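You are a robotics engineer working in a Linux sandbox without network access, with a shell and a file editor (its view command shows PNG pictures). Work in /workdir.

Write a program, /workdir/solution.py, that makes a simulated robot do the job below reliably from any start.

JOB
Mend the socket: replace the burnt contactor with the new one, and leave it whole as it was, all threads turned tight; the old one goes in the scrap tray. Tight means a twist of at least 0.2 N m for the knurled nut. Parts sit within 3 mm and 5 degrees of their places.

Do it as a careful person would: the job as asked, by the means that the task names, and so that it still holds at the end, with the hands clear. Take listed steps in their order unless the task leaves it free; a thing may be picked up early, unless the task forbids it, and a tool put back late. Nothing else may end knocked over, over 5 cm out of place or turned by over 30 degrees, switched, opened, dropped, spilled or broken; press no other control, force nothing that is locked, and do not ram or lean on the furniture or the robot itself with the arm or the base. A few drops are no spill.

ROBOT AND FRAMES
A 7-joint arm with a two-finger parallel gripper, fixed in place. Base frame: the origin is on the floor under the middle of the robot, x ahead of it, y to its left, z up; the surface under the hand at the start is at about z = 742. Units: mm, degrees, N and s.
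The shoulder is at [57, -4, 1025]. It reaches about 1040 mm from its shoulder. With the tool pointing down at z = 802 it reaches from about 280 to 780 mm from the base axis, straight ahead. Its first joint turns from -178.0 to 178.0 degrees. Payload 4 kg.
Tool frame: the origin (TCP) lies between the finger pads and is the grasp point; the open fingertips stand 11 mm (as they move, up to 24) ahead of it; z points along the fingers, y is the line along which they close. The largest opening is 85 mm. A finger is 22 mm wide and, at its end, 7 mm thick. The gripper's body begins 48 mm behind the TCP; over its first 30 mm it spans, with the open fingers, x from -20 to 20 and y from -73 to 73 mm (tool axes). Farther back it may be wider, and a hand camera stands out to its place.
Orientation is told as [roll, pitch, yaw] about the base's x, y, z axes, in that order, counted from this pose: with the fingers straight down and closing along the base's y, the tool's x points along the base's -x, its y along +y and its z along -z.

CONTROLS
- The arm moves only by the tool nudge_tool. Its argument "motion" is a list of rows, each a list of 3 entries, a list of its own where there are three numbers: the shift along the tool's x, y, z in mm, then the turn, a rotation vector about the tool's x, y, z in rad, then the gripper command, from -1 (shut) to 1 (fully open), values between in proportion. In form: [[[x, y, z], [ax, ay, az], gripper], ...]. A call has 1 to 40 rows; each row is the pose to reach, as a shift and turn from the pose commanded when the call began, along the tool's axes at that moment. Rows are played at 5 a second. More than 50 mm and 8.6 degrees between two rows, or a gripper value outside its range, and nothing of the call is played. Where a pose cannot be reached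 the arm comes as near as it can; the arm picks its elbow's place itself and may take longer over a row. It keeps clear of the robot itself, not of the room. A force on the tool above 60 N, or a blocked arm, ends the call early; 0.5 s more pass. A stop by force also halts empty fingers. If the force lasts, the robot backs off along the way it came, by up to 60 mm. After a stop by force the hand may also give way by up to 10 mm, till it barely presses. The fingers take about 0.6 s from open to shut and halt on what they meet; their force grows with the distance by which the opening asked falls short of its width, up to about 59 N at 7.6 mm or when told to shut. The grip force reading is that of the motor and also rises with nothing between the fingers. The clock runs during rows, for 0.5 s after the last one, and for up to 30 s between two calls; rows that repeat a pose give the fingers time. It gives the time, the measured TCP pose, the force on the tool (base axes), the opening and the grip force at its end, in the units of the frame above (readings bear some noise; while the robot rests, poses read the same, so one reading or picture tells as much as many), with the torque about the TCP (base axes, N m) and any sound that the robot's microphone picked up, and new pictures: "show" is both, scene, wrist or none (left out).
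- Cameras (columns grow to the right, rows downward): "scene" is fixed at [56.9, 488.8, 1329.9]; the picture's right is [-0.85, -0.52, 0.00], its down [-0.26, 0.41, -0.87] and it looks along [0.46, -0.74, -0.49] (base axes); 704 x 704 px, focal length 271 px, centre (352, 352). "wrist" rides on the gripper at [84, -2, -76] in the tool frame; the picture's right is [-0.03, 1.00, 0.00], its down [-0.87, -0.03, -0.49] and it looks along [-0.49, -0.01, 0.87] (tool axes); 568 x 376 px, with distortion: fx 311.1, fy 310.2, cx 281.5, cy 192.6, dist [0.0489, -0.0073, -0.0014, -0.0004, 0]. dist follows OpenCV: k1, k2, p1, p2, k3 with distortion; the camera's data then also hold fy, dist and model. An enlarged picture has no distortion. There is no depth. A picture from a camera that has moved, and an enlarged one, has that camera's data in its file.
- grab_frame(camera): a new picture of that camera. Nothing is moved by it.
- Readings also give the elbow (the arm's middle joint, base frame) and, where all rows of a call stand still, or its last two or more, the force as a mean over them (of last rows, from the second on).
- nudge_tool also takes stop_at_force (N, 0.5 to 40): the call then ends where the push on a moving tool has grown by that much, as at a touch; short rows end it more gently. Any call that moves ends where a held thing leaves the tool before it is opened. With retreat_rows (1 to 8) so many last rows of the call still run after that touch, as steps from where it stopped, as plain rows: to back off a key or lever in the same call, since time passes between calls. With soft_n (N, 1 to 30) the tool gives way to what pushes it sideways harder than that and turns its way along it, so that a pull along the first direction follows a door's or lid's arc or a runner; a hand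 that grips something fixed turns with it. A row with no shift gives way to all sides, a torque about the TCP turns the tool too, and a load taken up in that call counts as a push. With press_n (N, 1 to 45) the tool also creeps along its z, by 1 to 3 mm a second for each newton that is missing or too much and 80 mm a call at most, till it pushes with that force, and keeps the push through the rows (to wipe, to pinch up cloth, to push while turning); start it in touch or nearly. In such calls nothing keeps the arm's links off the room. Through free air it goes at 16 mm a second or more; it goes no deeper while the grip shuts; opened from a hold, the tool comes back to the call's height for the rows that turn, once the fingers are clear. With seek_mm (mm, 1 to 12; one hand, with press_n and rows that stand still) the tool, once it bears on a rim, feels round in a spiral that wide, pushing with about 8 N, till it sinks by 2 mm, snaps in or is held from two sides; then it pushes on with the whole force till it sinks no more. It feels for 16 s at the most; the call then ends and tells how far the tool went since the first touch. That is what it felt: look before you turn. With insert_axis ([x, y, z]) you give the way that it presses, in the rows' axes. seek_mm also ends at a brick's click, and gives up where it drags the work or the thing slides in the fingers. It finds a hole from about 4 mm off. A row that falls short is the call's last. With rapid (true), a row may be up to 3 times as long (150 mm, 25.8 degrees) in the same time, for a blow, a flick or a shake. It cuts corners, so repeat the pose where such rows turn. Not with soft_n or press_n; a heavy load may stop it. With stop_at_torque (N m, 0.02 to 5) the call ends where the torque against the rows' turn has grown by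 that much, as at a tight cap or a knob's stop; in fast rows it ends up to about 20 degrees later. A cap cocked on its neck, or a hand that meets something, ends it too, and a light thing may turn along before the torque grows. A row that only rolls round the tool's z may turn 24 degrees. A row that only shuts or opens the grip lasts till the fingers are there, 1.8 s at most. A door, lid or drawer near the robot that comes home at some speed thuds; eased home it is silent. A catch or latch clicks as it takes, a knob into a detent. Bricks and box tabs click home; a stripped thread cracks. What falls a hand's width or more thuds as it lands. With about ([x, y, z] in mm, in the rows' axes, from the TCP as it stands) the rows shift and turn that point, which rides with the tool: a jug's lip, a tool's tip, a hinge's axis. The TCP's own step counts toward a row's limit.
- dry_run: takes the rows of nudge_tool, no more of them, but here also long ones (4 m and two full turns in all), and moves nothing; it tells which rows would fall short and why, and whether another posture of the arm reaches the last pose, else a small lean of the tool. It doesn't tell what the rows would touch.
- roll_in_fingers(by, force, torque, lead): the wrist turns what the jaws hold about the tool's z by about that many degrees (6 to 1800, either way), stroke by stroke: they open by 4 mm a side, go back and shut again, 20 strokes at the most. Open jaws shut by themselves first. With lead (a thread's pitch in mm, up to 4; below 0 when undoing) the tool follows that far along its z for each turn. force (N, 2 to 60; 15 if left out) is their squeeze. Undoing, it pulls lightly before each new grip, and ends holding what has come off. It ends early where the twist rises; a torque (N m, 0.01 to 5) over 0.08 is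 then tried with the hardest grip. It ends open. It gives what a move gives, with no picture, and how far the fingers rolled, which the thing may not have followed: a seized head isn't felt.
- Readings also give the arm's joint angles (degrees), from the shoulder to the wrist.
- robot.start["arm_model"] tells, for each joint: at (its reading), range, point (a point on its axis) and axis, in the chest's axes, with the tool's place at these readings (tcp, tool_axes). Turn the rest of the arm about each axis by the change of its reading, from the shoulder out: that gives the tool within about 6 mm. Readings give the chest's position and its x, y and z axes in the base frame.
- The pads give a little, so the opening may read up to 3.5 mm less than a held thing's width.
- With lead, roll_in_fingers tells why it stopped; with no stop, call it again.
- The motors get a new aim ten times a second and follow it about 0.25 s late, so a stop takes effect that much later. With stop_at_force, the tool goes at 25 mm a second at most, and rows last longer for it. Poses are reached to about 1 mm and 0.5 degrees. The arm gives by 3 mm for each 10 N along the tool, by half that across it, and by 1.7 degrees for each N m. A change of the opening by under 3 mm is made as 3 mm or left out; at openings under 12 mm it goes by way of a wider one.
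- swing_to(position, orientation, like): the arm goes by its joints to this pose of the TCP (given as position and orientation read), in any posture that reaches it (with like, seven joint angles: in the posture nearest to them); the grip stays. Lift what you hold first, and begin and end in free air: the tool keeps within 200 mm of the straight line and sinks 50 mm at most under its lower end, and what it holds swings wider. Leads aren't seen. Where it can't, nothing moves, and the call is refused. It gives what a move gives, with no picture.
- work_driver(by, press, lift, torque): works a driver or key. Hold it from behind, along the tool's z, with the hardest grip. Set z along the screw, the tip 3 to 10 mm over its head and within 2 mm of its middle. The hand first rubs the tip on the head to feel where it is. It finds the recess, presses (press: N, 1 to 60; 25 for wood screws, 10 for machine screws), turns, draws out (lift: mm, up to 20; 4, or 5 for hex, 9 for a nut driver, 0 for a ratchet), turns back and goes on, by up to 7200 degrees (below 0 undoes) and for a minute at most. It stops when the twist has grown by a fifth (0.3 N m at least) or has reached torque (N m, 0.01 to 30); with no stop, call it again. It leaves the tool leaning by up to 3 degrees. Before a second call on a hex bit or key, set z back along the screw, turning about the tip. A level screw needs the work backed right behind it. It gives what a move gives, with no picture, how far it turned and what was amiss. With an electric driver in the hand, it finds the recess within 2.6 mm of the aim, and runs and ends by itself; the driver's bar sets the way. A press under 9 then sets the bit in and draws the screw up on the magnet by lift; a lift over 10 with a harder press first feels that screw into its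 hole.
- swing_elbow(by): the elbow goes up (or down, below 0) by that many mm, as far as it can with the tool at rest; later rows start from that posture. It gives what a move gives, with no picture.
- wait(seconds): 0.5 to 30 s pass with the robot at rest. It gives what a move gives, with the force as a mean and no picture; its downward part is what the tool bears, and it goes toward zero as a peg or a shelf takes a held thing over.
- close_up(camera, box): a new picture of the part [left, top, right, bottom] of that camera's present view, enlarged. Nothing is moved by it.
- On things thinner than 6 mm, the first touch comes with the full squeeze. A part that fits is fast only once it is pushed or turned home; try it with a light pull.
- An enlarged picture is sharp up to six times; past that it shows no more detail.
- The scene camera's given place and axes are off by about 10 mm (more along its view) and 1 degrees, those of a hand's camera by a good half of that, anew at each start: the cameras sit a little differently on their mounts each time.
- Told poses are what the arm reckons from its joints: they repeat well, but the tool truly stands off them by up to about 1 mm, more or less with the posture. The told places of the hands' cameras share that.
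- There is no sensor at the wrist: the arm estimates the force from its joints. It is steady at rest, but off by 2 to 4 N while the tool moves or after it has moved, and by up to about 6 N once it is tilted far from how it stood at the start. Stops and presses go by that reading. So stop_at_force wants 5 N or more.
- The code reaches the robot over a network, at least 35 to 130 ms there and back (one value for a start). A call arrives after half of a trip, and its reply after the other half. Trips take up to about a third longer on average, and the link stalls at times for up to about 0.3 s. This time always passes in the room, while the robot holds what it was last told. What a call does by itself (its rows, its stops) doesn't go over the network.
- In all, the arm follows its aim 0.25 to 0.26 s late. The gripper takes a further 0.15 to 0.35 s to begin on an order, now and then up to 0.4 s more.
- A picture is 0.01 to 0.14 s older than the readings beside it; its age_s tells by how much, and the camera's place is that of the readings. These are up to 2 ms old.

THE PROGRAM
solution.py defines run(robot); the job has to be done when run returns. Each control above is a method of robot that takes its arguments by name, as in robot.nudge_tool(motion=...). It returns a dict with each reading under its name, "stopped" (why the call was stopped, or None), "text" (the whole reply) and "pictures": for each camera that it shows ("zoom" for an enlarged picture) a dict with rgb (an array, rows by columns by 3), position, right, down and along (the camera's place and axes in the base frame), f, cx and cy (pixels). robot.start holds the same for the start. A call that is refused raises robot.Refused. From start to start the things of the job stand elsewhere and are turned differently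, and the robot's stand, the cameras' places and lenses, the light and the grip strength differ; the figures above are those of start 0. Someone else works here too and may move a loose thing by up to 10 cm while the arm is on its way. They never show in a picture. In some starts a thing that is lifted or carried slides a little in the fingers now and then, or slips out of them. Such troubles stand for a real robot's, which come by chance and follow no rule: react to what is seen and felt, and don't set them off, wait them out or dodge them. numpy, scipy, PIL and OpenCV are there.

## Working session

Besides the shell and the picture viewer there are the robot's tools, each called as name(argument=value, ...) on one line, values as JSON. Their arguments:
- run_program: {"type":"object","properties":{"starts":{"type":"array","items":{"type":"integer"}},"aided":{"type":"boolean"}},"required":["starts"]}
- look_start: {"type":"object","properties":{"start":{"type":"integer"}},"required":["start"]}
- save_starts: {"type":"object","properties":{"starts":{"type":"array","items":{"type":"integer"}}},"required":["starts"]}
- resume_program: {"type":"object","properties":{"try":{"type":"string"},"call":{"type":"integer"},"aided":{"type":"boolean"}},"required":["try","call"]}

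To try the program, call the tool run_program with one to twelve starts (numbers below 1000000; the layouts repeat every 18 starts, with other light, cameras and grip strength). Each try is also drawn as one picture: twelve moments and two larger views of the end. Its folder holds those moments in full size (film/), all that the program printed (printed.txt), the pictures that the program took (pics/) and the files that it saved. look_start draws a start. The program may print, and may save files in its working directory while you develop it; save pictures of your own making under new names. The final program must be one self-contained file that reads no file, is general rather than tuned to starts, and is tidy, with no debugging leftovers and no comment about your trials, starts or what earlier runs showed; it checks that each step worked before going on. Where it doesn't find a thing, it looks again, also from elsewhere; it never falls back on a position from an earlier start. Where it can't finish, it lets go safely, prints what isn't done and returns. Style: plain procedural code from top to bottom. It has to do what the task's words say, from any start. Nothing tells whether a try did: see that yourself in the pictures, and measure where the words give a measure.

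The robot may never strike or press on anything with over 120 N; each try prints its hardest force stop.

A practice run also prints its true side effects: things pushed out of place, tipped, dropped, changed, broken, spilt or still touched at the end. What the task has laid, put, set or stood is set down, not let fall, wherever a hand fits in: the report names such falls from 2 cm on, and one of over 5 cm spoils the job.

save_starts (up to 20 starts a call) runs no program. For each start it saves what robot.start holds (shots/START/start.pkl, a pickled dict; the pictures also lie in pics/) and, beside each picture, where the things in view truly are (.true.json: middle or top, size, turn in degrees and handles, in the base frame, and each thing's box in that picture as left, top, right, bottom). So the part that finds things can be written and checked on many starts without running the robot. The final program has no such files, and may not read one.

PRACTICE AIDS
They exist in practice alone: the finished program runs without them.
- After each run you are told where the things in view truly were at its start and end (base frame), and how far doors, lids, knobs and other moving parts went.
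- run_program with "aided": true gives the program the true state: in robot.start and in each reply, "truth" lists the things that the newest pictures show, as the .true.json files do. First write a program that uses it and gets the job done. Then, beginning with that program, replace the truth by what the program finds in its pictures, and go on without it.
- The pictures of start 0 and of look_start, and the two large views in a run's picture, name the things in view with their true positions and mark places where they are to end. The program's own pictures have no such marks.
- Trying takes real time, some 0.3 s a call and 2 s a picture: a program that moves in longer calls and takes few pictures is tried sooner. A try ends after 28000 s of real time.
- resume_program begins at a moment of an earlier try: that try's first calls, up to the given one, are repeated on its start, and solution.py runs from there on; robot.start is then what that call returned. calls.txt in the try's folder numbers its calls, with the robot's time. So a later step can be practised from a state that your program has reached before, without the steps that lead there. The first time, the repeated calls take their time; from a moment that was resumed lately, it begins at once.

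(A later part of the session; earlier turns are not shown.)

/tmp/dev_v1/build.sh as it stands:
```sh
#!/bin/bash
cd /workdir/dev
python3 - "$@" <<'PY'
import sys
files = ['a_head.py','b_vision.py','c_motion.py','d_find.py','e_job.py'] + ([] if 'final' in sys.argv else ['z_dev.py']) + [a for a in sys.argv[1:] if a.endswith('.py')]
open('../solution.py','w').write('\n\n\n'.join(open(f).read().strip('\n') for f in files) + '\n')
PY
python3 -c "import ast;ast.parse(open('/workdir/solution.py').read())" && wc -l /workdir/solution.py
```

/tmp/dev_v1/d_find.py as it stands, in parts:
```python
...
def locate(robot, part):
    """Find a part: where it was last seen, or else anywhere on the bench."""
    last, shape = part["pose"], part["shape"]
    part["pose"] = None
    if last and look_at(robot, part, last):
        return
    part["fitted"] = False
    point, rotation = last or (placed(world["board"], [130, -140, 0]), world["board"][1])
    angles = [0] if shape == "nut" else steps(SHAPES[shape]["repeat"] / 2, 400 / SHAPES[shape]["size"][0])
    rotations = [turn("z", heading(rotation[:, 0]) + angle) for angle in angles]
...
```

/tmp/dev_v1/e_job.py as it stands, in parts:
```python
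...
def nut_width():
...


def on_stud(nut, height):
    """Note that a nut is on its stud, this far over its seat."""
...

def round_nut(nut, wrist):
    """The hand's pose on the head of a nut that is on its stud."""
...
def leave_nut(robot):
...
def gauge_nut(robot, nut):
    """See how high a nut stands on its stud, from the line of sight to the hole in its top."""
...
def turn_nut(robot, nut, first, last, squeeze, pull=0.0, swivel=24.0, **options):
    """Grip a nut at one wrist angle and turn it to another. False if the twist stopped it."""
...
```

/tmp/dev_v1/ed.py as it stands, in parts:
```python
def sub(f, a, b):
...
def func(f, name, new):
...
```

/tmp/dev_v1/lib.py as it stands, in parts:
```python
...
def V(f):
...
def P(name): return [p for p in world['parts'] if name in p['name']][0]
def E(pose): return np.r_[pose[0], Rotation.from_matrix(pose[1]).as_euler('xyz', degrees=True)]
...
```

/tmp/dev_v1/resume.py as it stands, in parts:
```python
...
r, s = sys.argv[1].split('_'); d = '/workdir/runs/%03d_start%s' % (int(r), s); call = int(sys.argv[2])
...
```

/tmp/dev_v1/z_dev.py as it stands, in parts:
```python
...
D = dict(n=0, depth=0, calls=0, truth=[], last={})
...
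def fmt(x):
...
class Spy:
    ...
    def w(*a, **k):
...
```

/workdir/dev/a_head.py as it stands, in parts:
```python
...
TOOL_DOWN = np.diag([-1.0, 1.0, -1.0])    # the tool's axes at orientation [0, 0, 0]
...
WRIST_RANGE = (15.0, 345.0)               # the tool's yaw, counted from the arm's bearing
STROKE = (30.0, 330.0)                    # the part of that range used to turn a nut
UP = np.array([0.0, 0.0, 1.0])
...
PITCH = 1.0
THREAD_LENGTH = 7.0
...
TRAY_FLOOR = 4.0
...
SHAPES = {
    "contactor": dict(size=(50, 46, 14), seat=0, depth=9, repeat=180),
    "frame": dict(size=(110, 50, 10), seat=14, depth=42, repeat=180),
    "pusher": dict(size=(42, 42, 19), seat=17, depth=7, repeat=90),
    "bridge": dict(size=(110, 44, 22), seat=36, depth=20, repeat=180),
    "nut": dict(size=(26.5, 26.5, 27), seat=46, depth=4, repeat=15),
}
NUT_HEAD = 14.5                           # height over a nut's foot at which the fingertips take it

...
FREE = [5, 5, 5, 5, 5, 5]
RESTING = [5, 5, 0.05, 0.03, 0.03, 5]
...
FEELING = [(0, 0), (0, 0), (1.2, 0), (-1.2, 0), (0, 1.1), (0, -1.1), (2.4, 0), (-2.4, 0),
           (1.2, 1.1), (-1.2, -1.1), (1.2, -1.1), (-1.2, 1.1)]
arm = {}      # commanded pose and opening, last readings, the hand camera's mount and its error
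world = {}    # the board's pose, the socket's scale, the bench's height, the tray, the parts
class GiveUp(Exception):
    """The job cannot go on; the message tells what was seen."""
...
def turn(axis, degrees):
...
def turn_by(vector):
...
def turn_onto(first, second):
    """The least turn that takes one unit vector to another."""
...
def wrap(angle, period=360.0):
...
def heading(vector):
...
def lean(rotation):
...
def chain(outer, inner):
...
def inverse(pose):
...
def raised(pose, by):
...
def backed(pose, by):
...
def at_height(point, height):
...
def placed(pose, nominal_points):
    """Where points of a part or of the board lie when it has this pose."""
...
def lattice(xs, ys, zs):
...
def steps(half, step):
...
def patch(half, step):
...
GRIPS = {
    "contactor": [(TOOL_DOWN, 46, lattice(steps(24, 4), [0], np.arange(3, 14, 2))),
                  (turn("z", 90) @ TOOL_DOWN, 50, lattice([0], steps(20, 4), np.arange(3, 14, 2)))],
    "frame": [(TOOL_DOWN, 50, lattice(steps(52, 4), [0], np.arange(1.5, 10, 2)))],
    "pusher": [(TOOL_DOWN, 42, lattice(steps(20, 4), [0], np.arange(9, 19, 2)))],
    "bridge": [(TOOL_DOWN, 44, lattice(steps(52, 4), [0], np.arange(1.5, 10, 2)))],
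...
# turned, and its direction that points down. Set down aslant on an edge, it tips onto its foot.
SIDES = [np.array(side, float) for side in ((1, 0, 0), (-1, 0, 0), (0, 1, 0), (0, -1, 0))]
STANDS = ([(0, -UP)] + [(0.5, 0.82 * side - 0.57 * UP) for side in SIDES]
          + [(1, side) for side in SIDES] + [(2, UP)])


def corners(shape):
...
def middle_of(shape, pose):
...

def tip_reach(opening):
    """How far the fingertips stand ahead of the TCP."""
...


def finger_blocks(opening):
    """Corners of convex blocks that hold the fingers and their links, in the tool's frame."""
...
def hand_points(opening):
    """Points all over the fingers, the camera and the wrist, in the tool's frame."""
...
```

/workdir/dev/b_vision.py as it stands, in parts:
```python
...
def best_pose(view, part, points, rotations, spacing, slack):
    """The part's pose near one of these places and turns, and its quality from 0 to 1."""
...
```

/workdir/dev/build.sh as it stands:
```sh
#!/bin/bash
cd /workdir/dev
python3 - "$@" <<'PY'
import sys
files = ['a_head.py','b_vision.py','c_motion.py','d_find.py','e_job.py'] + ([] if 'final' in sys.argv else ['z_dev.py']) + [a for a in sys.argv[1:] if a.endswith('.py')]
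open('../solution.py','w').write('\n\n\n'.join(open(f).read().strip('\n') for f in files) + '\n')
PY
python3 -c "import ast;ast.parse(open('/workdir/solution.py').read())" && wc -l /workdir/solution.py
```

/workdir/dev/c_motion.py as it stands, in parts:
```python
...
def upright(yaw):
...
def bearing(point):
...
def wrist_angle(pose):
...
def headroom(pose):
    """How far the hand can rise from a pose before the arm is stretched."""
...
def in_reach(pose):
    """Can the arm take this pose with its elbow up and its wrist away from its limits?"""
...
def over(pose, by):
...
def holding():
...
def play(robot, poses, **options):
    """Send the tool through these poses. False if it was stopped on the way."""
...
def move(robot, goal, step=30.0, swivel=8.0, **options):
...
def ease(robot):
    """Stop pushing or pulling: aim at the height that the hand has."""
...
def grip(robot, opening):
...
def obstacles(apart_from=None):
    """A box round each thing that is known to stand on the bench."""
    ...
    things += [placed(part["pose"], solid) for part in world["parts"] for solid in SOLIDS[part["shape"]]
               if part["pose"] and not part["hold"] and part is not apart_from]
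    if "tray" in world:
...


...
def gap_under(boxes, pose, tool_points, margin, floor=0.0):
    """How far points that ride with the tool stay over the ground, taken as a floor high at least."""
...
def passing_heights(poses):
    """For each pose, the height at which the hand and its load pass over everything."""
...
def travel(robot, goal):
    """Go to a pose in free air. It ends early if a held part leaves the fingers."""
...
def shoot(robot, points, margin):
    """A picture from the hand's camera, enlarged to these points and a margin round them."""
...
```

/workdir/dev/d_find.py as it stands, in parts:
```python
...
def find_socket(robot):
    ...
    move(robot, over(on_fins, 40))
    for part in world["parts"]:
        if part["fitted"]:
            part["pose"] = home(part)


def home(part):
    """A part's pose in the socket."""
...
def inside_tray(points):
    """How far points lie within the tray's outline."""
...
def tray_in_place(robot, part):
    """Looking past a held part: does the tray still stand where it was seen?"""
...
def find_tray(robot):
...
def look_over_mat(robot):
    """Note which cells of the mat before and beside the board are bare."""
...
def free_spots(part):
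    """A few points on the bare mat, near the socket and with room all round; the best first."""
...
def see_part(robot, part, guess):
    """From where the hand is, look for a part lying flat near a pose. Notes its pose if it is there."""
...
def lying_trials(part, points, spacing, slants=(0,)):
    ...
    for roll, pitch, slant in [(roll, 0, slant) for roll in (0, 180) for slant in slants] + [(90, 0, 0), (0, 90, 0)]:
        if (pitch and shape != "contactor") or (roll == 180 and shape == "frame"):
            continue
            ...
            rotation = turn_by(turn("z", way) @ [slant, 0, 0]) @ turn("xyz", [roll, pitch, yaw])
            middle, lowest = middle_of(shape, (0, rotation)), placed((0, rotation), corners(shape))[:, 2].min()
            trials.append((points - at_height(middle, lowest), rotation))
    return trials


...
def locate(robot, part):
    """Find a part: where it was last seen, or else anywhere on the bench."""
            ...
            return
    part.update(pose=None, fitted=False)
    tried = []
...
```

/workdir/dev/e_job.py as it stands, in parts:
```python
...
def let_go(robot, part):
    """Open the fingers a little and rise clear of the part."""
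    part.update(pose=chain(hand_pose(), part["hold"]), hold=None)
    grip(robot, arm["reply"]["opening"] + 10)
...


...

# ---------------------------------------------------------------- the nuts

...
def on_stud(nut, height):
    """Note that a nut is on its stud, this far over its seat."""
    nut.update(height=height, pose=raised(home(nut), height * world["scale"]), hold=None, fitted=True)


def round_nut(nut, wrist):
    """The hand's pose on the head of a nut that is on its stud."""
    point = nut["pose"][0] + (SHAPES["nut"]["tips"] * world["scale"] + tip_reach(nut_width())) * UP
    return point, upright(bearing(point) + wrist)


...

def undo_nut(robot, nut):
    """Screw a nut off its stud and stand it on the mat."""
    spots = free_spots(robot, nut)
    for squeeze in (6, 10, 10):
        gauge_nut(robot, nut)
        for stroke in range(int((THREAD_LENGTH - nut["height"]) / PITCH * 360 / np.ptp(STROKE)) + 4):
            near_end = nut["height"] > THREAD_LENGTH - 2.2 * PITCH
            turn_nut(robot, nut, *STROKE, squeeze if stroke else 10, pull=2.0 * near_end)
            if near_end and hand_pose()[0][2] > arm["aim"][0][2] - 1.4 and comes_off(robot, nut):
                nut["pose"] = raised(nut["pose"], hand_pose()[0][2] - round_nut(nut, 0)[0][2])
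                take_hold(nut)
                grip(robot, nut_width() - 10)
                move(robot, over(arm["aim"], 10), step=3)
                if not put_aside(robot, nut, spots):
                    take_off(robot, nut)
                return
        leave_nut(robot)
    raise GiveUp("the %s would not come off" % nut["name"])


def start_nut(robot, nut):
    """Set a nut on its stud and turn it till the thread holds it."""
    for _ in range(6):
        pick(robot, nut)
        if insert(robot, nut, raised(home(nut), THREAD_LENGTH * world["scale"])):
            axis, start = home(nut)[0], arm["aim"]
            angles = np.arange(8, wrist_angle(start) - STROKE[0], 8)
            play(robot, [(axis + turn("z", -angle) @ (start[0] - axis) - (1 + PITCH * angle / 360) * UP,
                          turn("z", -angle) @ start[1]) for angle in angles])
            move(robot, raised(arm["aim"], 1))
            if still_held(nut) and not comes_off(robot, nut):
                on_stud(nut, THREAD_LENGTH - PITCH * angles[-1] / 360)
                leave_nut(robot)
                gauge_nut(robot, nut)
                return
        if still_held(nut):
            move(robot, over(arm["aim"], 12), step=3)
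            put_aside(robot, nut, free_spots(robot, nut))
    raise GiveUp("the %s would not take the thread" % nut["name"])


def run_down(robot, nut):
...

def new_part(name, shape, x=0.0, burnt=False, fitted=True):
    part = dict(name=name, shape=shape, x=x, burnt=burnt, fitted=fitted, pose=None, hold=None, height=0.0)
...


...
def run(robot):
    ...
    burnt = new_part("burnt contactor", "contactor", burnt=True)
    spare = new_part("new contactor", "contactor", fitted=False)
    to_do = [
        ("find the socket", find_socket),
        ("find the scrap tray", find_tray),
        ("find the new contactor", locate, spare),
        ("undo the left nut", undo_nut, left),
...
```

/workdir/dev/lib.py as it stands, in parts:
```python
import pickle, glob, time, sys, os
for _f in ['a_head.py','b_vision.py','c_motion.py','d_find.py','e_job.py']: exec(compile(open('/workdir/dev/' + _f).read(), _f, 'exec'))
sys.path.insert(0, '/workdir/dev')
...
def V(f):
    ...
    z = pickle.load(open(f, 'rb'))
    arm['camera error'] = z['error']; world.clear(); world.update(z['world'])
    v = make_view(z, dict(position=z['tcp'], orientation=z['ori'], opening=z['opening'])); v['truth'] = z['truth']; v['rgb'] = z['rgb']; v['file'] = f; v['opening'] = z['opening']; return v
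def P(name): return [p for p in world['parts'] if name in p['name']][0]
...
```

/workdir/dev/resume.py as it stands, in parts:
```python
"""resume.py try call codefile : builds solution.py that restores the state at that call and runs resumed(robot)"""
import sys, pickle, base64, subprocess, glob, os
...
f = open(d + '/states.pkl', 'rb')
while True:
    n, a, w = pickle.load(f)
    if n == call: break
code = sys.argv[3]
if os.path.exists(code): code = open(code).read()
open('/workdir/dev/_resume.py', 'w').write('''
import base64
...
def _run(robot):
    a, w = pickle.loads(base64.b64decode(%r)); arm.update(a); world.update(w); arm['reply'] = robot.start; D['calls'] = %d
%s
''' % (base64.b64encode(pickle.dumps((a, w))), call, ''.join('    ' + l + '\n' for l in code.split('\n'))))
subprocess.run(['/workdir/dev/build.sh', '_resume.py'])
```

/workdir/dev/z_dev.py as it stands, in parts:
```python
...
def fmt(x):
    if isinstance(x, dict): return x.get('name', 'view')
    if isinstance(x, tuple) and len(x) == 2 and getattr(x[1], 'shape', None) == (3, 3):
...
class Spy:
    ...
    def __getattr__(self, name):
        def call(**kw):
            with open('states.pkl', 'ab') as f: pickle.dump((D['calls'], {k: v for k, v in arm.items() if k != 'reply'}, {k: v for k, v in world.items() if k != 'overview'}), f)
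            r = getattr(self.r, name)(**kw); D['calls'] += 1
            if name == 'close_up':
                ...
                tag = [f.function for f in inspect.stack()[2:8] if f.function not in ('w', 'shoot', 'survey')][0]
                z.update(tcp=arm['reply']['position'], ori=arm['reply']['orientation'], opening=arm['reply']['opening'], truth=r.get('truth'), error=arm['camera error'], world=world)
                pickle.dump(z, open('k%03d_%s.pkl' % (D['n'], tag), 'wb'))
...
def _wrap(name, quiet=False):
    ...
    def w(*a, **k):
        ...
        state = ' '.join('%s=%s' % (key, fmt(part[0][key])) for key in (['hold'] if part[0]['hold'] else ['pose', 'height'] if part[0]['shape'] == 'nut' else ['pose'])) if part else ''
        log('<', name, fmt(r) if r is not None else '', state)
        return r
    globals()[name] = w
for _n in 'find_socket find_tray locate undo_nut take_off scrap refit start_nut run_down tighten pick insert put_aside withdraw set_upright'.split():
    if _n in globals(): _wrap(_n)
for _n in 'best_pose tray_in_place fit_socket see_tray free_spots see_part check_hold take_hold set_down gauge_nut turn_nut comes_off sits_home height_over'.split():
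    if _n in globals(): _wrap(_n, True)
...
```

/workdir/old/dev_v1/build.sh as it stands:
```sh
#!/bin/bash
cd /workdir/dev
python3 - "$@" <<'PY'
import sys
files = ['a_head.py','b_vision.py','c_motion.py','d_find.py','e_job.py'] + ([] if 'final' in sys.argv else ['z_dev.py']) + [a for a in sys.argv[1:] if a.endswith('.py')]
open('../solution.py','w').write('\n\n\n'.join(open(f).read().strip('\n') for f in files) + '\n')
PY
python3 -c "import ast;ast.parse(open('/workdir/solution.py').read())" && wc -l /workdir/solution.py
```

```bash
cd /workdir/dev; python3 - <<'EOF'
import sys, re; sys.path.insert(0, '/workdir/dev')
from ed import *
sub('a_head.py', '''SIDES = [np.array(side, float) for side in ((1, 0, 0), (-1, 0, 0), (0, 1, 0), (0, -1, 0))]
STANDS = ([(0, -UP)] + [(0.5, 0.82 * side - 0.57 * UP) for side in SIDES]
          + [(1, side) for side in SIDES] + [(2, UP)])
''', '''STANDS = [(turns, np.array(down) / np.linalg.norm(down)) for turns, down in (
    (0, (0, 0, -1)), (0.5, (0, 1, -1)), (0.5, (0, -1, -1)),
    (1, (1, 0, 0)), (1, (-1, 0, 0)), (1, (0, 1, 0)), (1, (0, -1, 0)), (2, (0, 0, 1)))]
''')
sub('a_head.py', '''def tip_reach(opening):''', '''def stood_on(shape, points, rotation):
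    """The pose of a part so turned that has its middle over a point and its lowest corner level with it."""
    lowest = placed((0, rotation), corners(shape))[:, 2].min()
    return points - at_height(middle_of(shape, (0, rotation)), lowest), rotation


def tip_reach(opening):''')
sub('d_find.py', '''            middle, lowest = middle_of(shape, (0, rotation)), placed((0, rotation), corners(shape))[:, 2].min()
            trials.append((points - at_height(middle, lowest), rotation))''', '''            trials.append(stood_on(shape, points, rotation))''')
f = 'e_job.py'
s = open(f).read()
s = '''# ---------------------------------------------------------------- planning a grasp

def may_lean(down, slack=0.0):
    """Can the hand work at the bench with this direction of the tool's frame pointing down?"""
    return abs(down[1]) < 0.77 and -61 - slack < heading(down[[2, 0]]) < 36 + slack


def grasp_options(part):
    """Every way to close the fingers on a part as it lies, with a cost that leaves out its neighbours."""
    shape, options = part["shape"], []
    slants = {slant: turn("y", slant) for slant in range(-180, 180, 5)}
    for angle, (rank, (axes, width, spots)) in product(range(0, 360, SHAPES[shape]["repeat"]), enumerate(GRIPS[shape])):
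        pose = part["pose"][0], part["pose"][1] @ turn("z", angle)
        for slant in slants:
            tool, down = axes @ slants[slant], -pose[1][2]
            stands = [stand for stand in STANDS if may_lean(stand[1] @ tool)] if may_lean(down @ tool) else []
            if not stands:
                continue
            x, _, z = ((spots - SHAPES[shape]["size"][2] / 2 * UP) @ tool).T
            cover = ((np.abs(x[:, None] - x) < 11) & (np.abs(z[:, None] - z - 15) < 15.1)).sum(1)
            usable = cover >= 8
            for way in (down, stands[0][1]):
                usable &= spots @ way + np.abs(way @ tool) @ [11, width / 2 + 10, 0] < (corners(shape) @ way).max() - 1
            rotation = pose[1] @ tool
            costs = 1000 * stands[0][0] + 250 * (slant != 0) + 150 * (rank > 0) + 5 * np.abs(x) - 3 * cover
            costs = costs + lean(rotation @ TOOL_DOWN) - 20 * rotation[:, 1] @ world["board"][1][:, 1]
            held = width * world["scale"]
            points = placed(pose, spots) - tip_reach(held) * rotation[:, 2]
            options += [dict(cost=cost + 15 * (12 - spare), pose=(point, rotation), width=held, opening=held + spare,
                             square=slant == 0 and rank == 0)
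                        for cost, point in zip(costs[usable], points[usable]) for spare in (12, 6)]
    return sorted(options, key=lambda option: option["cost"])


def plan_grasp(part):
    """The best grasp that the arm reaches and that has room. A square one suits the socket."""
    boxes, hands, best, least = obstacles(part), {}, None, np.inf
    for option in grasp_options(part):
        if option["cost"] >= least:
            break
        pose, opening = option["pose"], option["opening"]
        if opening not in hands:
            hands[opening] = np.vstack([hand_points(opening), *finger_blocks(option["width"] + 2)])
        if in_reach(pose) and in_reach(backed(pose, 55)) and gap_under(boxes, pose, hands[opening], 0.7) > 0:
            cost = option["cost"] + 120 * (gap_under(boxes, pose, hands[opening], 3.5) < 0)
            if cost < least:
                best, least = option, cost
    return best


# ---------------------------------------------------------------- handling a part

def held_pose(part):
    return chain(hand_pose(), part["hold"])


def hand_for(part, pose):
    """The hand's pose that gives the held part this pose."""
    return chain(pose, inverse(part["hold"]))


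def height_over(part, pose):
    return held_pose(part)[0][2] - pose[0][2]


def note_hold(part, pose):
    """Note how a part sits in the fingers, counting its turn as near to theirs as its shape allows."""
    point, rotation = chain(inverse(hand_pose()), pose)
    angle = 90 - heading(rotation[1])
    spare = angle if part["shape"] == "nut" else angle - wrap(angle, SHAPES[part["shape"]]["repeat"])
    part.update(hold=(point, rotation @ turn("z", -spare)), pose=None)


def still_held(part):
    """Is the part in the fingers? If it has left them, note where."""
    if part["hold"] and not holding():
        part.update({"hold": None, "last seen": hand_pose()[0]})
    return part["hold"] is not None


def see_hold(robot, part, resting=False):
    """See how a part sits in the fingers, where it may have slid. False if it does not show there."""
    guess, leeway = held_pose(part), 4.5 if resting else 0.5
    view = shoot(robot, placed(guess, corners(part["shape"])), 12)
    pose, quality = best_pose(view, part, guess[0] + patch(leeway, 1), [guess[1]], 1, RESTING)
    if quality < 0.6 or np.linalg.norm(pose[0] - guess[0]) > leeway:
        points = guess[0] + lattice(steps(12, 1), [0], np.arange(-4, 12.1, 2)) @ view["tool"][1].T
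        rotations = [turn_by(angle * view["tool"][1][:, 1]) @ guess[1] for angle in steps(20, 4)]
        pose, quality = best_pose(view, part, points, rotations, 1, FREE)
    if quality > 0.5:
        note_hold(part, pose)
    return quality > 0.5


def lift_clear(robot):
    rise = passing_heights([arm["aim"]])[0] - arm["aim"][0][2]
    return move(robot, over(arm["aim"], rise), step=4) and holding()


def let_go(robot, part, pose):
    """Open the fingers a little and draw them clear of the part, which is left at this pose."""
    part.update(pose=pose, hold=None)
    grip(robot, arm["reply"]["opening"] + 10)
    move(robot, backed(arm["aim"], min(55, headroom(arm["aim"]))), step=10)


def take(robot, part, grasp):
    """Close the fingers on a part as planned and lift it clear. False if that failed."""
    lying = part["pose"]
    grip(robot, grasp["opening"])
    travel(robot, backed(grasp["pose"], 55))
    if not move(robot, grasp["pose"], step=5, stop_at_force=9):
        move(robot, backed(arm["aim"], 2))
    if np.linalg.norm(hand_pose()[0] - grasp["pose"][0]) < 6:
        grip(robot, grasp["width"] - 10)
        if abs(arm["reply"]["opening"] - grasp["width"]) < 4:
            note_hold(part, lying)
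            if (see_hold(robot, part, resting=True) or not grasp["square"]) and lift_clear(robot):
                return True
            if holding():
                move(robot, grasp["pose"], step=4, stop_at_force=9)
            part.update(hold=None, pose=lying)
        grip(robot, grasp["opening"])
    move(robot, backed(arm["aim"], min(55, headroom(arm["aim"]))), step=10)
    return False


def pick(robot, part):
    """Find a part and take it squarely. If it lies awkwardly, first turn it and set it down again."""
    for _ in range(12):
        locate(robot, part)
        grasp = plan_grasp(part)
        if not grasp:
            raise GiveUp("the %s lies where the fingers cannot get at it" % part["name"])
        if take(robot, part, grasp):
            if grasp["square"]:
                return
            put_aside(robot, part)
    raise GiveUp("the %s could not be taken" % part["name"])


def carry(robot, part, pose):
    """Bring the held part to a pose in free air. False if it was lost on the way."""
    if still_held(part):
        travel(robot, hand_for(part, raised(pose, 8)))
    if still_held(part):
        see_hold(robot, part)
        move(robot, hand_for(part, pose), step=10)
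    return still_held(part)


def set_down(robot, part, pose):
    """Lower the held part till it touches, and let go if that is at the expected height."""
    if move(robot, hand_for(part, raised(pose, 4)), step=5, stop_at_force=8):
        move(robot, hand_for(part, raised(pose, -6)), step=1.5, stop_at_force=6)
    if not still_held(part) or height_over(part, pose) > 4.5:
        return False
    let_go(robot, part, pose)
    return True


def parking_poses(part):
    """For each free spot the best pose for the held part, as near upright as the hold allows."""
    boxes, hand, poses = obstacles(), hand_points(arm["reply"]["opening"] + 10), []
    for rank, spot in enumerate(free_spots(part)):
        options = []
        for (turns, down), angle in product(STANDS, steps(180, 30)):
            if may_lean(part["hold"][1] @ down, 10):
                rotation = world["board"][1] @ upright(angle) @ turn_onto(part["hold"][1] @ down, UP)
                pose = stood_on(part["shape"], spot, rotation @ part["hold"][1])
                tool = hand_for(part, pose)
                if in_reach(tool) and in_reach(raised(tool, 45)):
                    cost = 1000 * turns + 20 * rank + abs(angle) - 200 * min(gap_under(boxes, tool, hand, 5), 0)
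                    options.append((cost, pose))
        poses += sorted(options, key=lambda option: option[0])[:1]
    return [pose for _, pose in sorted(poses, key=lambda option: option[0])]


def put_aside(robot, part):
    """Set the held part down on the first spot of the mat that proves free. False if it was lost."""
    for pose in parking_poses(part):
        if carry(robot, part, raised(pose, 28)) and set_down(robot, part, pose):
            return True
        if not still_held(part):
            return False
    raise GiveUp("there is no free room on the mat for the " + part["name"])


def take_off(robot, part):
    """Take a part and lay it on the mat."""
    look_over_mat(robot)
    for _ in range(6):
        pick(robot, part)
        if put_aside(robot, part):
            return
    raise GiveUp("the %s kept slipping from the fingers" % part["name"])


def tray_pose(part):
    """The held part's pose on the tray's floor, with the fingers opening along the tray."""
    middle, rotation = world["tray"]
    along = rotation @ upright(90) @ part["hold"][1]
    poses = [(middle + TRAY_FLOOR * UP, turn("z", heading(along[:, 0]) + angle)) for angle in (0, 180)]
    pose = max(poses, key=lambda pose: abs(wrist_angle(hand_for(part, pose)) - 180))
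    wrist = wrist_angle(hand_for(part, pose))
    pose = pose[0], turn("z", np.clip(wrist, *WRIST_RANGE) - wrist) @ pose[1]
    while headroom(hand_for(part, pose)) < 70 and lean(pose[1]) < 25:
        pose = stood_on(part["shape"], middle + TRAY_FLOOR * UP, turn_by(turn("z", bearing(middle)) @ [0, -2, 0]) @ pose[1])
    return pose


def scrap(robot, part):
    """Take a part, set it down in the scrap tray, and see that it lies there."""
    for _ in range(6):
        find_tray(robot)
        pick(robot, part)
        pose = tray_pose(part)
        if carry(robot, part, raised(pose, 36)) and tray_in_place(robot, part) and set_down(robot, part, pose):
            grip(robot, 85)
            if not see_part(robot, part, (world["tray"][0] + TRAY_FLOOR * UP, pose[1])):
                locate(robot, part)
            if inside_tray(middle_of(part["shape"], part["pose"])) > 20:
                return
        if still_held(part):
            put_aside(robot, part)
    raise GiveUp("the %s could not be set into the tray" % part["name"])


def insert(robot, part, seat):
    """Feel the held part into its seat and push it home. The fingers stay shut."""
    depth = SHAPES[part["shape"]]["depth"] * world["scale"]
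    for attempt, offset in enumerate(FEELING):
        pose = chain(seat, (np.array([*offset, 0.0]), np.eye(3)))
        if not carry(robot, part, raised(pose, depth + 4)):
            return False
        move(robot, hand_for(part, raised(pose, depth - 6)), step=1, stop_at_force=6)
        for force in (7, 20, 40):
            entered = depth - min(3.5, depth / 2)
            if not still_held(part) or height_over(part, pose) > (entered if force < 10 or attempt > 3 else 10):
                break
            move(robot, hand_for(part, raised(pose, -2 - 0.35 * force)), step=2.5, stop_at_force=force)
            if still_held(part) and height_over(part, pose) < 2:
                ease(robot)
                return True
        if not still_held(part):
            return False
        move(robot, hand_for(part, raised(pose, depth + 12)), step=4)
    return False


def sits_home(part):
    point, rotation = chain(inverse(home(part)), part["pose"])
    skew = wrap(heading(rotation[:, 0]), SHAPES[part["shape"]]["repeat"])
    return np.linalg.norm(point) < 2.8 and lean(rotation) < 3 and abs(skew) < 4


def refit(robot, part, guide=None):
    """Put a part into the socket and see that it sits there. It follows the part that guides it."""
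    seat = home(part)
    if guide:
        seat = at_height(guide["pose"][0], seat[0][2]), seat[1]
    for _ in range(8):
        pick(robot, part)
        if insert(robot, part, seat):
            let_go(robot, part, seat)
            grip(robot, 85)
            if not see_part(robot, part, seat):
                locate(robot, part)
            if sits_home(part):
                return
        elif still_held(part):
            put_aside(robot, part)
    raise GiveUp("the %s would not go into its seat" % part["name"])


''' + s[s.index('# ---------------------------------------------------------------- the nuts'):]
s = s.replace('SHAPES["nut"]["tips"]', 'NUT_HEAD').replace(', hold=None, fitted=True)', ', hold=None)')
open(f, 'w').write(s)
func(f, 'comes_off', '''
def comes_off(robot):
    """Pull lightly on the gripped nut: does the hand follow?"""
    start = at_height(arm["aim"][0], hand_pose()[0][2]), arm["aim"][1]
    move(robot, raised(start, 4), step=2)
    if hand_pose()[0][2] > start[0][2] + 2.4:
        return True
    move(robot, start)
    return False
''')
func(f, 'undo_nut', '''
def undo_nut(robot, nut):
    """Screw a nut off its stud and stand it on the mat."""
    look_over_mat(robot)
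    for squeeze in (6, 10, 10):
        gauge_nut(robot, nut)
        for stroke in range(int((THREAD_LENGTH - nut["height"]) / PITCH * 360 / np.ptp(STROKE)) + 4):
            near_end = nut["height"] > THREAD_LENGTH - 2.2 * PITCH
            turn_nut(robot, nut, *STROKE, squeeze if stroke else 10, pull=2.0 * near_end)
            if near_end and hand_pose()[0][2] > arm["aim"][0][2] - 1.4 and comes_off(robot):
                note_hold(nut, raised(nut["pose"], hand_pose()[0][2] - round_nut(nut, 0)[0][2]))
                grip(robot, nut_width() - 10)
                lift_clear(robot)
                if not (still_held(nut) and put_aside(robot, nut)):
                    take_off(robot, nut)
                return
        leave_nut(robot)
    raise GiveUp("the %s would not come off" % nut["name"])
''')
func(f, 'start_nut', '''
def start_nut(robot, nut):
    """Set a nut on its stud and turn it till the thread holds it."""
    for _ in range(8):
        pick(robot, nut)
        if insert(robot, nut, raised(home(nut), THREAD_LENGTH * world["scale"])):
            axis, start = home(nut)[0], arm["aim"]
            angles = np.arange(8, wrist_angle(start) - STROKE[0], 8)
            play(robot, [(axis + turn("z", -angle) @ (start[0] - axis) - (1.5 + PITCH * angle / 360) * UP,
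                          turn("z", -angle) @ start[1]) for angle in angles])
            ease(robot)
            if still_held(nut) and not comes_off(robot):
                on_stud(nut, THREAD_LENGTH - PITCH * angles[-1] / 360)
                leave_nut(robot)
                gauge_nut(robot, nut)
                return
        if still_held(nut) and lift_clear(robot):
            put_aside(robot, nut)
        still_held(nut)
    raise GiveUp("the %s would not take the thread" % nut["name"])
''')
func(f, 'new_part', '''
def new_part(name, shape, x=0.0, burnt=False):
    part = dict(name=name, shape=shape, x=x, burnt=burnt, pose=None, hold=None, height=0.0)
    world["parts"].append(part)
    return part


def take_stock(robot, spare):
    """Note the socket's parts as in their seats, and find the spare beside the board."""
    for part in world["parts"]:
        if part is not spare:
            part["pose"] = home(part)
    spare["last seen"] = placed(world["board"], [130, -140, 0])
    locate(robot, spare)
''')
sub(f, '"contactor", fitted=False)', '"contactor")')
sub(f, '("find the new contactor", locate, spare),', '("find the new contactor", take_stock, spare),')
sub(f, '''        ("find the scrap tray", find_tray),
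        ("find the new contactor", take_stock, spare),''', '''        ("find the new contactor", take_stock, spare),
        ("find the scrap tray", find_tray),''')
sub('d_find.py', '''    for part in world["parts"]:
        if part["fitted"]:
            part["pose"] = home(part)
''', '')
sub('d_find.py', 'part.update(pose=None, fitted=False)', 'part["pose"] = None')
sub('c_motion.py', 'if part["pose"] and not part["hold"] and part is not apart_from]', 'if part["pose"] and part is not apart_from]')
sub('z_dev.py', "if k != 'overview'}", "if k != 'mat' or v is not D.get('mat')}")
sub('z_dev.py', "            r = getattr(self.r, name)(**kw); D['calls'] += 1", "            D['mat'] = world.get('mat')\n            r = getattr(self.r, name)(**kw); D['calls'] += 1")
sub('z_dev.py', "world=world)", "world={k: v for k, v in world.items() if k != 'mat'}); D['truth'] = r.get('truth')")
sub('z_dev.py', "withdraw set_upright'", "withdraw'")
sub('z_dev.py', "free_spots see_part check_hold take_hold set_down", "sightings any_pose plan_grasp take see_part see_hold set_down")
sub('z_dev.py', "    if isinstance(x, dict): return x.get('name', 'view')", "    if isinstance(x, dict) and 'square' in x: return 'cost %.0f sq %s op %.0f %s' % (x['cost'], x['square'], x['opening'], fmt(x['pose']))\n    if isinstance(x, dict): return x.get('name', 'view')")
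sub('z_dev.py', "fmt(r) if r is not None else '', state)", "fmt(r) if r is not None else '', state, 'cpu %.0f' % (_time.process_time() - t0) if quiet and _time.process_time() - t0 > 1.5 else '')")
sub('resume.py', "    if n == call: break", "    if 'mat' in w: mat = w['mat']\n    if n == call: break\nif mat: w['mat'] = (mat[0].astype('float32'), mat[1])")
sub('resume.py', "while True:", "mat = None\nwhile True:")
sub('resume.py', "pickle.loads(base64.b64decode(%r))", "pickle.loads(__import__('lzma').decompress(base64.b64decode(%r)))")
sub('resume.py', "base64.b64encode(pickle.dumps((a, w)))", "base64.b64encode(__import__('lzma').compress(pickle.dumps((a, w))))")
sub('lib.py', "world.update(z['world'])", "world.update(z['world'])\n    if 'tray half size' not in world: world.pop('tray', None)")
EOF
grep -n "fitted" *.py | grep -v "^t[0-9]\|^_res\|^base\|^v0" | cut -c1-150
cat > t9.py <<'EOF'
exec(open('/workdir/dev/lib.py').read().split("if __name__")[0])
v = V('10_13:11')
for p in world['parts']:
    t = time.time(); g = plan_grasp(p); print(p['name'], g and (g['cost'], g['square'], g['opening'], E(chain(inverse(p['pose']), g['pose'])), wrist_angle(g['pose'])), round(time.time() - t, 2))
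    p['pose'] = None
for name in ('left', 'bridge', 'frame', 'pusher', 'new'):
  for R in (turn('x', 180), turn('x', 90), turn('y', 90)):
    res = []
    for yaw in (0, 50, 100, 200, 270):
        p = P(name); p['pose'] = stood_on(p['shape'], placed(world['board'], [0, -170, -22]), world['board'][1] @ turn('z', yaw) @ R)
        t = time.time(); g = plan_grasp(p); res.append(g and '%4d l%2d %.1fs' % (g['cost'], lean(g['pose'][1] @ TOOL_DOWN), time.time() - t))
        if g:
            arm['reply'] = dict(opening=g['width']); p['hold'] = chain(inverse(g['pose']), p['pose']); p['pose'] = None
            hand_pose = lambda: g['pose']; note_hold(p, chain(g['pose'], p['hold']))
            q = parking_poses(p); res[-1] += '>%3d' % round(lean(q[0][1])) if q else '> - '; p['hold'] = None
    p['pose'] = None
    print(name, E((0 * UP, R))[3:], res)
EOF
python3 t9.py 2>&1 | grep -v -i gimbal
```

```text
left nut (np.float64(-125.0), True, np.float64(40.647879134253465), array([  0.  ,   0.  ,  39.52, 180.  ,   0.  , 180.  ]), 239.51082038728117) 0.1
right nut (np.float64(-125.0), True, np.float64(40.647879134253465), array([  0.  ,   0.  ,  39.52, 180.  ,   0.  , 180.  ]), 247.31804034097792) 0.1
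finned bridge (np.float64(-95.0), True, np.float64(59.566289883288775), array([  0.  ,   0.  ,  23.24, 180.  ,   0.  , 180.  ]), 243.280920443413) 0.02
pusher block (np.float64(-95.0), True, np.float64(57.40418579768474), array([  0.  ,   0.  ,  31.71, 180.  ,   0.  , 180.  ]), 243.280920443413) 0.02
guide frame (np.float64(-95.0), True, np.float64(66.05260214010087), array([  0.  ,   0.  ,  21.93, 180.  ,   0.  , 180.  ]), 243.280920443413) 0.02
burnt contactor (np.float64(-110.0), True, np.float64(61.72839396889281), array([  0.  ,   0.  ,  24.49, 180.  ,   0.  , 180.  ]), 243.280920443413) 0.02
new contactor (np.float64(-97.7513214705294), True, np.float64(61.72839396889281), array([  0.  ,   0.  ,  24.49, 180.  ,   0.  , 180.  ]), 217.35772128180827) 0.02
Traceback (most recent call last):
  File "/workdir/dev/t9.py", line 15, in <module>
    q = parking_poses(p); res[-1] += '>%3d' % round(lean(q[0][1])) if q else '> - '; p['hold'] = None
  File "e_job.py", line 165, in parking_poses
    for rank, spot in enumerate(free_spots(part)):
                                ~~~~~~~~~~^^^^^^
  File "d_find.py", line 172, in free_spots
    points, bare = world["mat"]
                   ~~~~~^^^^^^^
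KeyError: 'mat'
```

```bash
cd /workdir/dev; sed -i "s/^v = V('10_13:11')/v = V('10_13:11'); survey = lambda *a: v; look_over_mat(None)/; s/; print(p\['name'\], g and.*//" t9.py; python3 t9.py 2>&1 | grep -v -i "gimbal\|def E"
```

```text
left [180.   0.   0.] ['1233 l29 0.1s> 90', '1233 l29 0.1s> 90', '1233 l29 0.1s> 90', '1223 l30 0.1s> 90', '1233 l29 0.1s> 90']
left [90.  0.  0.] [' 218 l33 0.0s>  0', ' 287 l41 0.0s>  0', ' 224 l29 0.0s>  0', ' 197 l30 0.0s>  0', ' 184 l29 0.0s>  0']
left [-0. 90.  0.] [' 224 l29 0.0s>  0', ' 214 l54 0.0s>  0', ' 200 l29 0.0s>  0', ' 185 l30 0.0s>  0', ' 218 l33 0.0s>  0']
bridge [180.   0.   0.] ['1182 l29 0.0s> 90', '1186 l60 0.0s> 90', '1199 l29 0.0s> 90', '1180 l60 0.0s> 90', '1202 l29 0.0s> 90']
bridge [90.  0.  0.] [' 708 l 0 0.0s> 45', ' 715 l 0 0.0s> 45', ' 724 l 0 0.0s> 45', ' 709 l 0 0.0s> 45', ' 728 l 0 0.0s> 45']
bridge [-0. 90.  0.] [' 390 l54 0.0s>  0', ' 262 l54 0.0s>  0', ' 889 l29 0.1s> 45', ' 294 l54 0.0s>  0', ' 888 l29 0.0s> 45']
frame [180.   0.   0.] ['1247 l34 0.0s> 90', '1254 l34 0.0s> 90', '1431 l34 0.0s> 90', '1248 l35 0.0s> 90', '1418 l34 0.0s> 90']
frame [90.  0.  0.] [' 708 l 0 0.0s> 45', ' 715 l 0 0.0s> 45', ' 724 l 0 0.0s> 45', ' 709 l 0 0.0s> 45', ' 728 l 0 0.0s> 45']
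frame [-0. 90.  0.] [' 372 l54 0.0s>  0', ' 263 l54 0.0s>  0', ' 889 l29 0.0s> 45', ' 294 l54 0.0s>  0', ' 888 l29 0.0s> 45']
pusher [180.   0.   0.] ['1230 l29 0.0s> 90', '1235 l30 0.0s> 90', '1231 l30 0.0s> 90', '1231 l30 0.0s> 90', '1230 l29 0.0s> 90']
pusher [90.  0.  0.] ['1132 l 0 0.0s> 90', '1117 l 0 0.0s> 90', ' 222 l29 0.0s>  0', ' 195 l30 0.0s>  0', ' 182 l29 0.0s>  0']
pusher [-0. 90.  0.] [' 222 l29 0.0s>  0', ' 212 l54 0.0s>  0', ' 199 l29 0.0s>  0', ' 183 l30 0.0s>  0', '1132 l 0 0.0s> 90']
new [180.   0.   0.] ['1212 l29 0.0s> 90', '1219 l29 0.0s> 90', '1228 l29 0.0s> 90', '1213 l30 0.0s> 90', '1232 l29 0.0s> 90']
new [90.  0.  0.] [' 756 l 0 0.0s> 45', ' 754 l10 0.0s> 45', ' 397 l29 0.0s>  0', ' 370 l30 0.0s>  0', ' 357 l29 0.0s>  0']
new [-0. 90.  0.] [' 241 l29 0.0s>  0', ' 228 l59 0.0s>  0', ' 217 l29 0.0s>  0', ' 202 l30 0.0s>  0', '1106 l 0 0.0s> 90']
```

```bash
cd /workdir/dev; ./build.sh
```

```text
1598 /workdir/solution.py
```

run_program(starts=[0,1,4,8,13,14], aided=true)

```text
start 0: the program ran to its end; ended at 40 s after 24 calls; force stops 0; side effects: none; picture: runs/012_start0/film.png
truly, at the start (base frame, mm): contactor middle [503.0, -26.0, 755.0], turned 178.0 degrees; guide frame middle [603.0, 170.0, 786.0], turned -95.0 degrees; pusher block middle [603.0, 170.0, 794.0], turned -95.0 degrees; finned bridge middle [603.0, 170.0, 816.0], turned -95.0 degrees; knurled nut middle [607.0, 216.0, 829.0], turned -95.0 degrees; knurled nut middle [599.0, 125.0, 830.0], turned 46.0 degrees; burnt contactor middle [603.0, 170.0, 773.0], turned -95.0 degrees; scrap top [663.0, -83.0, 746.0], turned -86.0 degrees; scrap tray middle [663.0, -83.0, 756.0], turned -86.0 degrees
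truly, at the end (base frame, mm): contactor middle [503.0, -26.0, 755.0], turned 178.0 degrees; guide frame middle [603.0, 170.0, 786.0], turned -95.0 degrees; pusher block middle [603.0, 170.0, 794.0], turned -95.0 degrees; finned bridge middle [603.0, 170.0, 816.0], turned -95.0 degrees; knurled nut middle [607.0, 216.0, 829.0], turned -95.0 degrees; knurled nut middle [599.0, 125.0, 830.0], turned 46.0 degrees; burnt contactor middle [603.0, 170.0, 773.0], turned -95.0 degrees; scrap top [663.0, -83.0, 746.0], turned -86.0 degrees; leaflet middle [885.0, 84.0, 882.0], turned -94.0 degrees; scrap tray middle [663.0, -83.0, 756.0], turned -86.0 degrees
Stopped: the fingers did not meet the bridge. Not done: find the socket; find the new contactor; find the scrap tray; undo the left nut; undo the right nut; take off the bridge; take off the pusher block; take off the guide frame; put the burnt contactor in the scrap tray; fit the new contactor; refit the guide frame; refit the pusher block; refit the bridge; start the left nut; start the right nut; run the right nut down; run the left nut down; tighten the nuts.

start 1: the program ran to its end; ended at 1033 s after 564 calls; force stops 0; side effects: none; picture: runs/012_start1/film.png
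truly, at the start (base frame, mm): contactor middle [598.0, 74.0, 761.0], turned 31.0 degrees; guide frame middle [685.0, 294.0, 788.0], turned -95.0 degrees; pusher block middle [685.0, 294.0, 796.0], turned -95.0 degrees; finned bridge middle [685.0, 294.0, 816.0], turned -95.0 degrees; knurled nut middle [689.0, 336.0, 828.0], turned -95.0 degrees; knurled nut middle [681.0, 251.0, 830.0], turned 67.0 degrees; burnt contactor middle [685.0, 294.0, 776.0], turned -95.0 degrees; scrap top [768.0, 46.0, 751.0], turned -100.0 degrees
truly, at the end (base frame, mm): contactor middle [685.0, 294.0, 776.0], turned 85.0 degrees; guide frame middle [685.0, 294.0, 788.0], turned -95.0 degrees; pusher block middle [685.0, 295.0, 796.0], turned -95.0 degrees; finned bridge middle [685.0, 293.0, 816.0], turned -95.0 degrees; knurled nut middle [689.0, 336.0, 828.0], turned 31.0 degrees; knurled nut middle [681.0, 251.0, 828.0], turned -71.0 degrees; burnt contactor middle [768.0, 46.0, 758.0], turned -11.0 degrees; scrap top [768.0, 46.0, 751.0], turned -100.0 degrees; scrap tray middle [768.0, 46.0, 762.0], turned -100.0 degrees; leaflet middle [969.0, 195.0, 886.0], turned -91.0 degrees

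start 4: the program ran to its end; ended at 900 s after 487 calls; force stops 0; side effects: none; picture: runs/012_start4/film.png
truly, at the start (base frame, mm): contactor middle [83.0, -430.0, 755.0], turned -90.0 degrees; guide frame middle [275.0, -546.0, 784.0], turned 178.0 degrees; pusher block middle [275.0, -546.0, 791.0], turned 178.0 degrees; finned bridge middle [275.0, -546.0, 811.0], turned 178.0 degrees; knurled nut middle [317.0, -547.0, 824.0], turned -124.0 degrees; knurled nut middle [234.0, -544.0, 825.0], turned 165.0 degrees; burnt contactor middle [275.0, -546.0, 773.0], turned 178.0 degrees; scrap top [7.0, -655.0, 748.0], turned 180.0 degrees
truly, at the end (base frame, mm): contactor middle [275.0, -545.0, 773.0], turned -2.0 degrees; guide frame middle [276.0, -546.0, 784.0], turned 178.0 degrees; pusher block middle [276.0, -547.0, 791.0], turned 178.0 degrees; finned bridge middle [275.0, -546.0, 811.0], turned 178.0 degrees; knurled nut middle [317.0, -547.0, 823.0], turned 132.0 degrees; knurled nut middle [234.0, -544.0, 823.0], turned 131.0 degrees; burnt contactor middle [6.0, -657.0, 755.0], turned -79.0 degrees; scrap top [7.0, -655.0, 748.0], turned 180.0 degrees; leaflet middle [302.0, -827.0, 872.0], turned -178.0 degrees; scrap tray middle [7.0, -655.0, 759.0], turned 180.0 degrees

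start 8: the program ran to its end; ended at 1188 s after 634 calls; force stops 0; side effects: none; picture: runs/012_start8/film.png
truly, at the start (base frame, mm): contactor middle [392.0, 336.0, 748.0], turned -139.0 degrees; guide frame middle [599.0, 316.0, 779.0], turned -87.0 degrees; finned bridge middle [599.0, 316.0, 805.0], turned -87.0 degrees; knurled nut middle [597.0, 356.0, 817.0], turned -87.0 degrees; knurled nut middle [601.0, 276.0, 817.0], turned -87.0 degrees; burnt contactor middle [599.0, 316.0, 768.0], turned -87.0 degrees; scrap top [724.0, 90.0, 745.0], turned -102.0 degrees
truly, at the end (base frame, mm): guide frame middle [599.0, 316.0, 779.0], turned -87.0 degrees; finned bridge middle [599.0, 316.0, 805.0], turned -87.0 degrees; knurled nut middle [597.0, 356.0, 817.0], turned -89.0 degrees; knurled nut middle [601.0, 276.0, 817.0], turned -73.0 degrees; burnt contactor middle [725.0, 88.0, 752.0], turned -13.0 degrees; scrap top [724.0, 90.0, 745.0], turned -102.0 degrees; leaflet middle [834.0, 382.0, 874.0], turned -97.0 degrees; scrap tray middle [724.0, 90.0, 756.0], turned -102.0 degrees

start 13: the program ran to its end; ended at 41 s after 24 calls; force stops 0; side effects: none; picture: runs/012_start13/film.png
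truly, at the start (base frame, mm): contactor middle [96.0, -425.0, 749.0], turned 132.0 degrees; guide frame middle [348.0, -537.0, 783.0], turned -179.0 degrees; pusher block middle [348.0, -537.0, 791.0], turned -179.0 degrees; finned bridge middle [348.0, -537.0, 813.0], turned -179.0 degrees; knurled nut middle [394.0, -536.0, 826.0], turned -97.0 degrees; knurled nut middle [302.0, -538.0, 828.0], turned 3.0 degrees; burnt contactor middle [348.0, -537.0, 770.0], turned -179.0 degrees; scrap top [124.0, -648.0, 742.0], turned -160.0 degrees
truly, at the end (base frame, mm): contactor middle [96.0, -425.0, 749.0], turned 132.0 degrees; guide frame middle [348.0, -537.0, 783.0], turned -179.0 degrees; pusher block middle [348.0, -537.0, 791.0], turned -179.0 degrees; finned bridge middle [348.0, -537.0, 813.0], turned -179.0 degrees; knurled nut middle [394.0, -536.0, 826.0], turned -97.0 degrees; knurled nut middle [302.0, -538.0, 828.0], turned 3.0 degrees; burnt contactor middle [348.0, -537.0, 770.0], turned -179.0 degrees; scrap top [124.0, -648.0, 742.0], turned -160.0 degrees; leaflet middle [428.0, -829.0, 877.0], turned 174.0 degrees; scrap tray middle [124.0, -648.0, 753.0], turned -160.0 degrees
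Stopped: the fingers did not meet the bridge. Not done: find the socket; find the new contactor; find the scrap tray; undo the left nut; undo the right nut; take off the bridge; take off the pusher block; take off the guide frame; put the burnt contactor in the scrap tray; fit the new contactor; refit the guide frame; refit the pusher block; refit the bridge; start the left nut; start the right nut; run the right nut down; run the left nut down; tighten the nuts.

start 14: the program ran to its end; ended at 1005 s after 536 calls; force stops 0; side effects: none; picture: runs/012_start14/film.png
truly, at the start (base frame, mm): contactor middle [575.0, 176.0, 742.0], turned 104.0 degrees; guide frame middle [636.0, 329.0, 775.0], turned -90.0 degrees; pusher block middle [636.0, 329.0, 782.0], turned -90.0 degrees; finned bridge middle [636.0, 329.0, 804.0], turned -90.0 degrees; knurled nut middle [636.0, 374.0, 818.0], turned 29.0 degrees; knurled nut middle [636.0, 283.0, 818.0], turned 17.0 degrees; burnt contactor middle [636.0, 329.0, 762.0], turned -90.0 degrees; scrap top [740.0, 62.0, 735.0], turned -97.0 degrees
truly, at the end (base frame, mm): contactor middle [636.0, 329.0, 762.0], turned 91.0 degrees; guide frame middle [635.0, 328.0, 775.0], turned -90.0 degrees; pusher block middle [636.0, 328.0, 782.0], turned -90.0 degrees; finned bridge middle [636.0, 329.0, 804.0], turned -90.0 degrees; knurled nut middle [636.0, 374.0, 817.0], turned -89.0 degrees; knurled nut middle [636.0, 283.0, 817.0], turned -98.0 degrees; burnt contactor middle [741.0, 61.0, 742.0], turned -11.0 degrees; scrap top [740.0, 62.0, 735.0], turned -97.0 degrees; leaflet middle [931.0, 245.0, 865.0], turned -96.0 degrees; scrap tray middle [740.0, 62.0, 746.0], turned -97.0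 degrees
```

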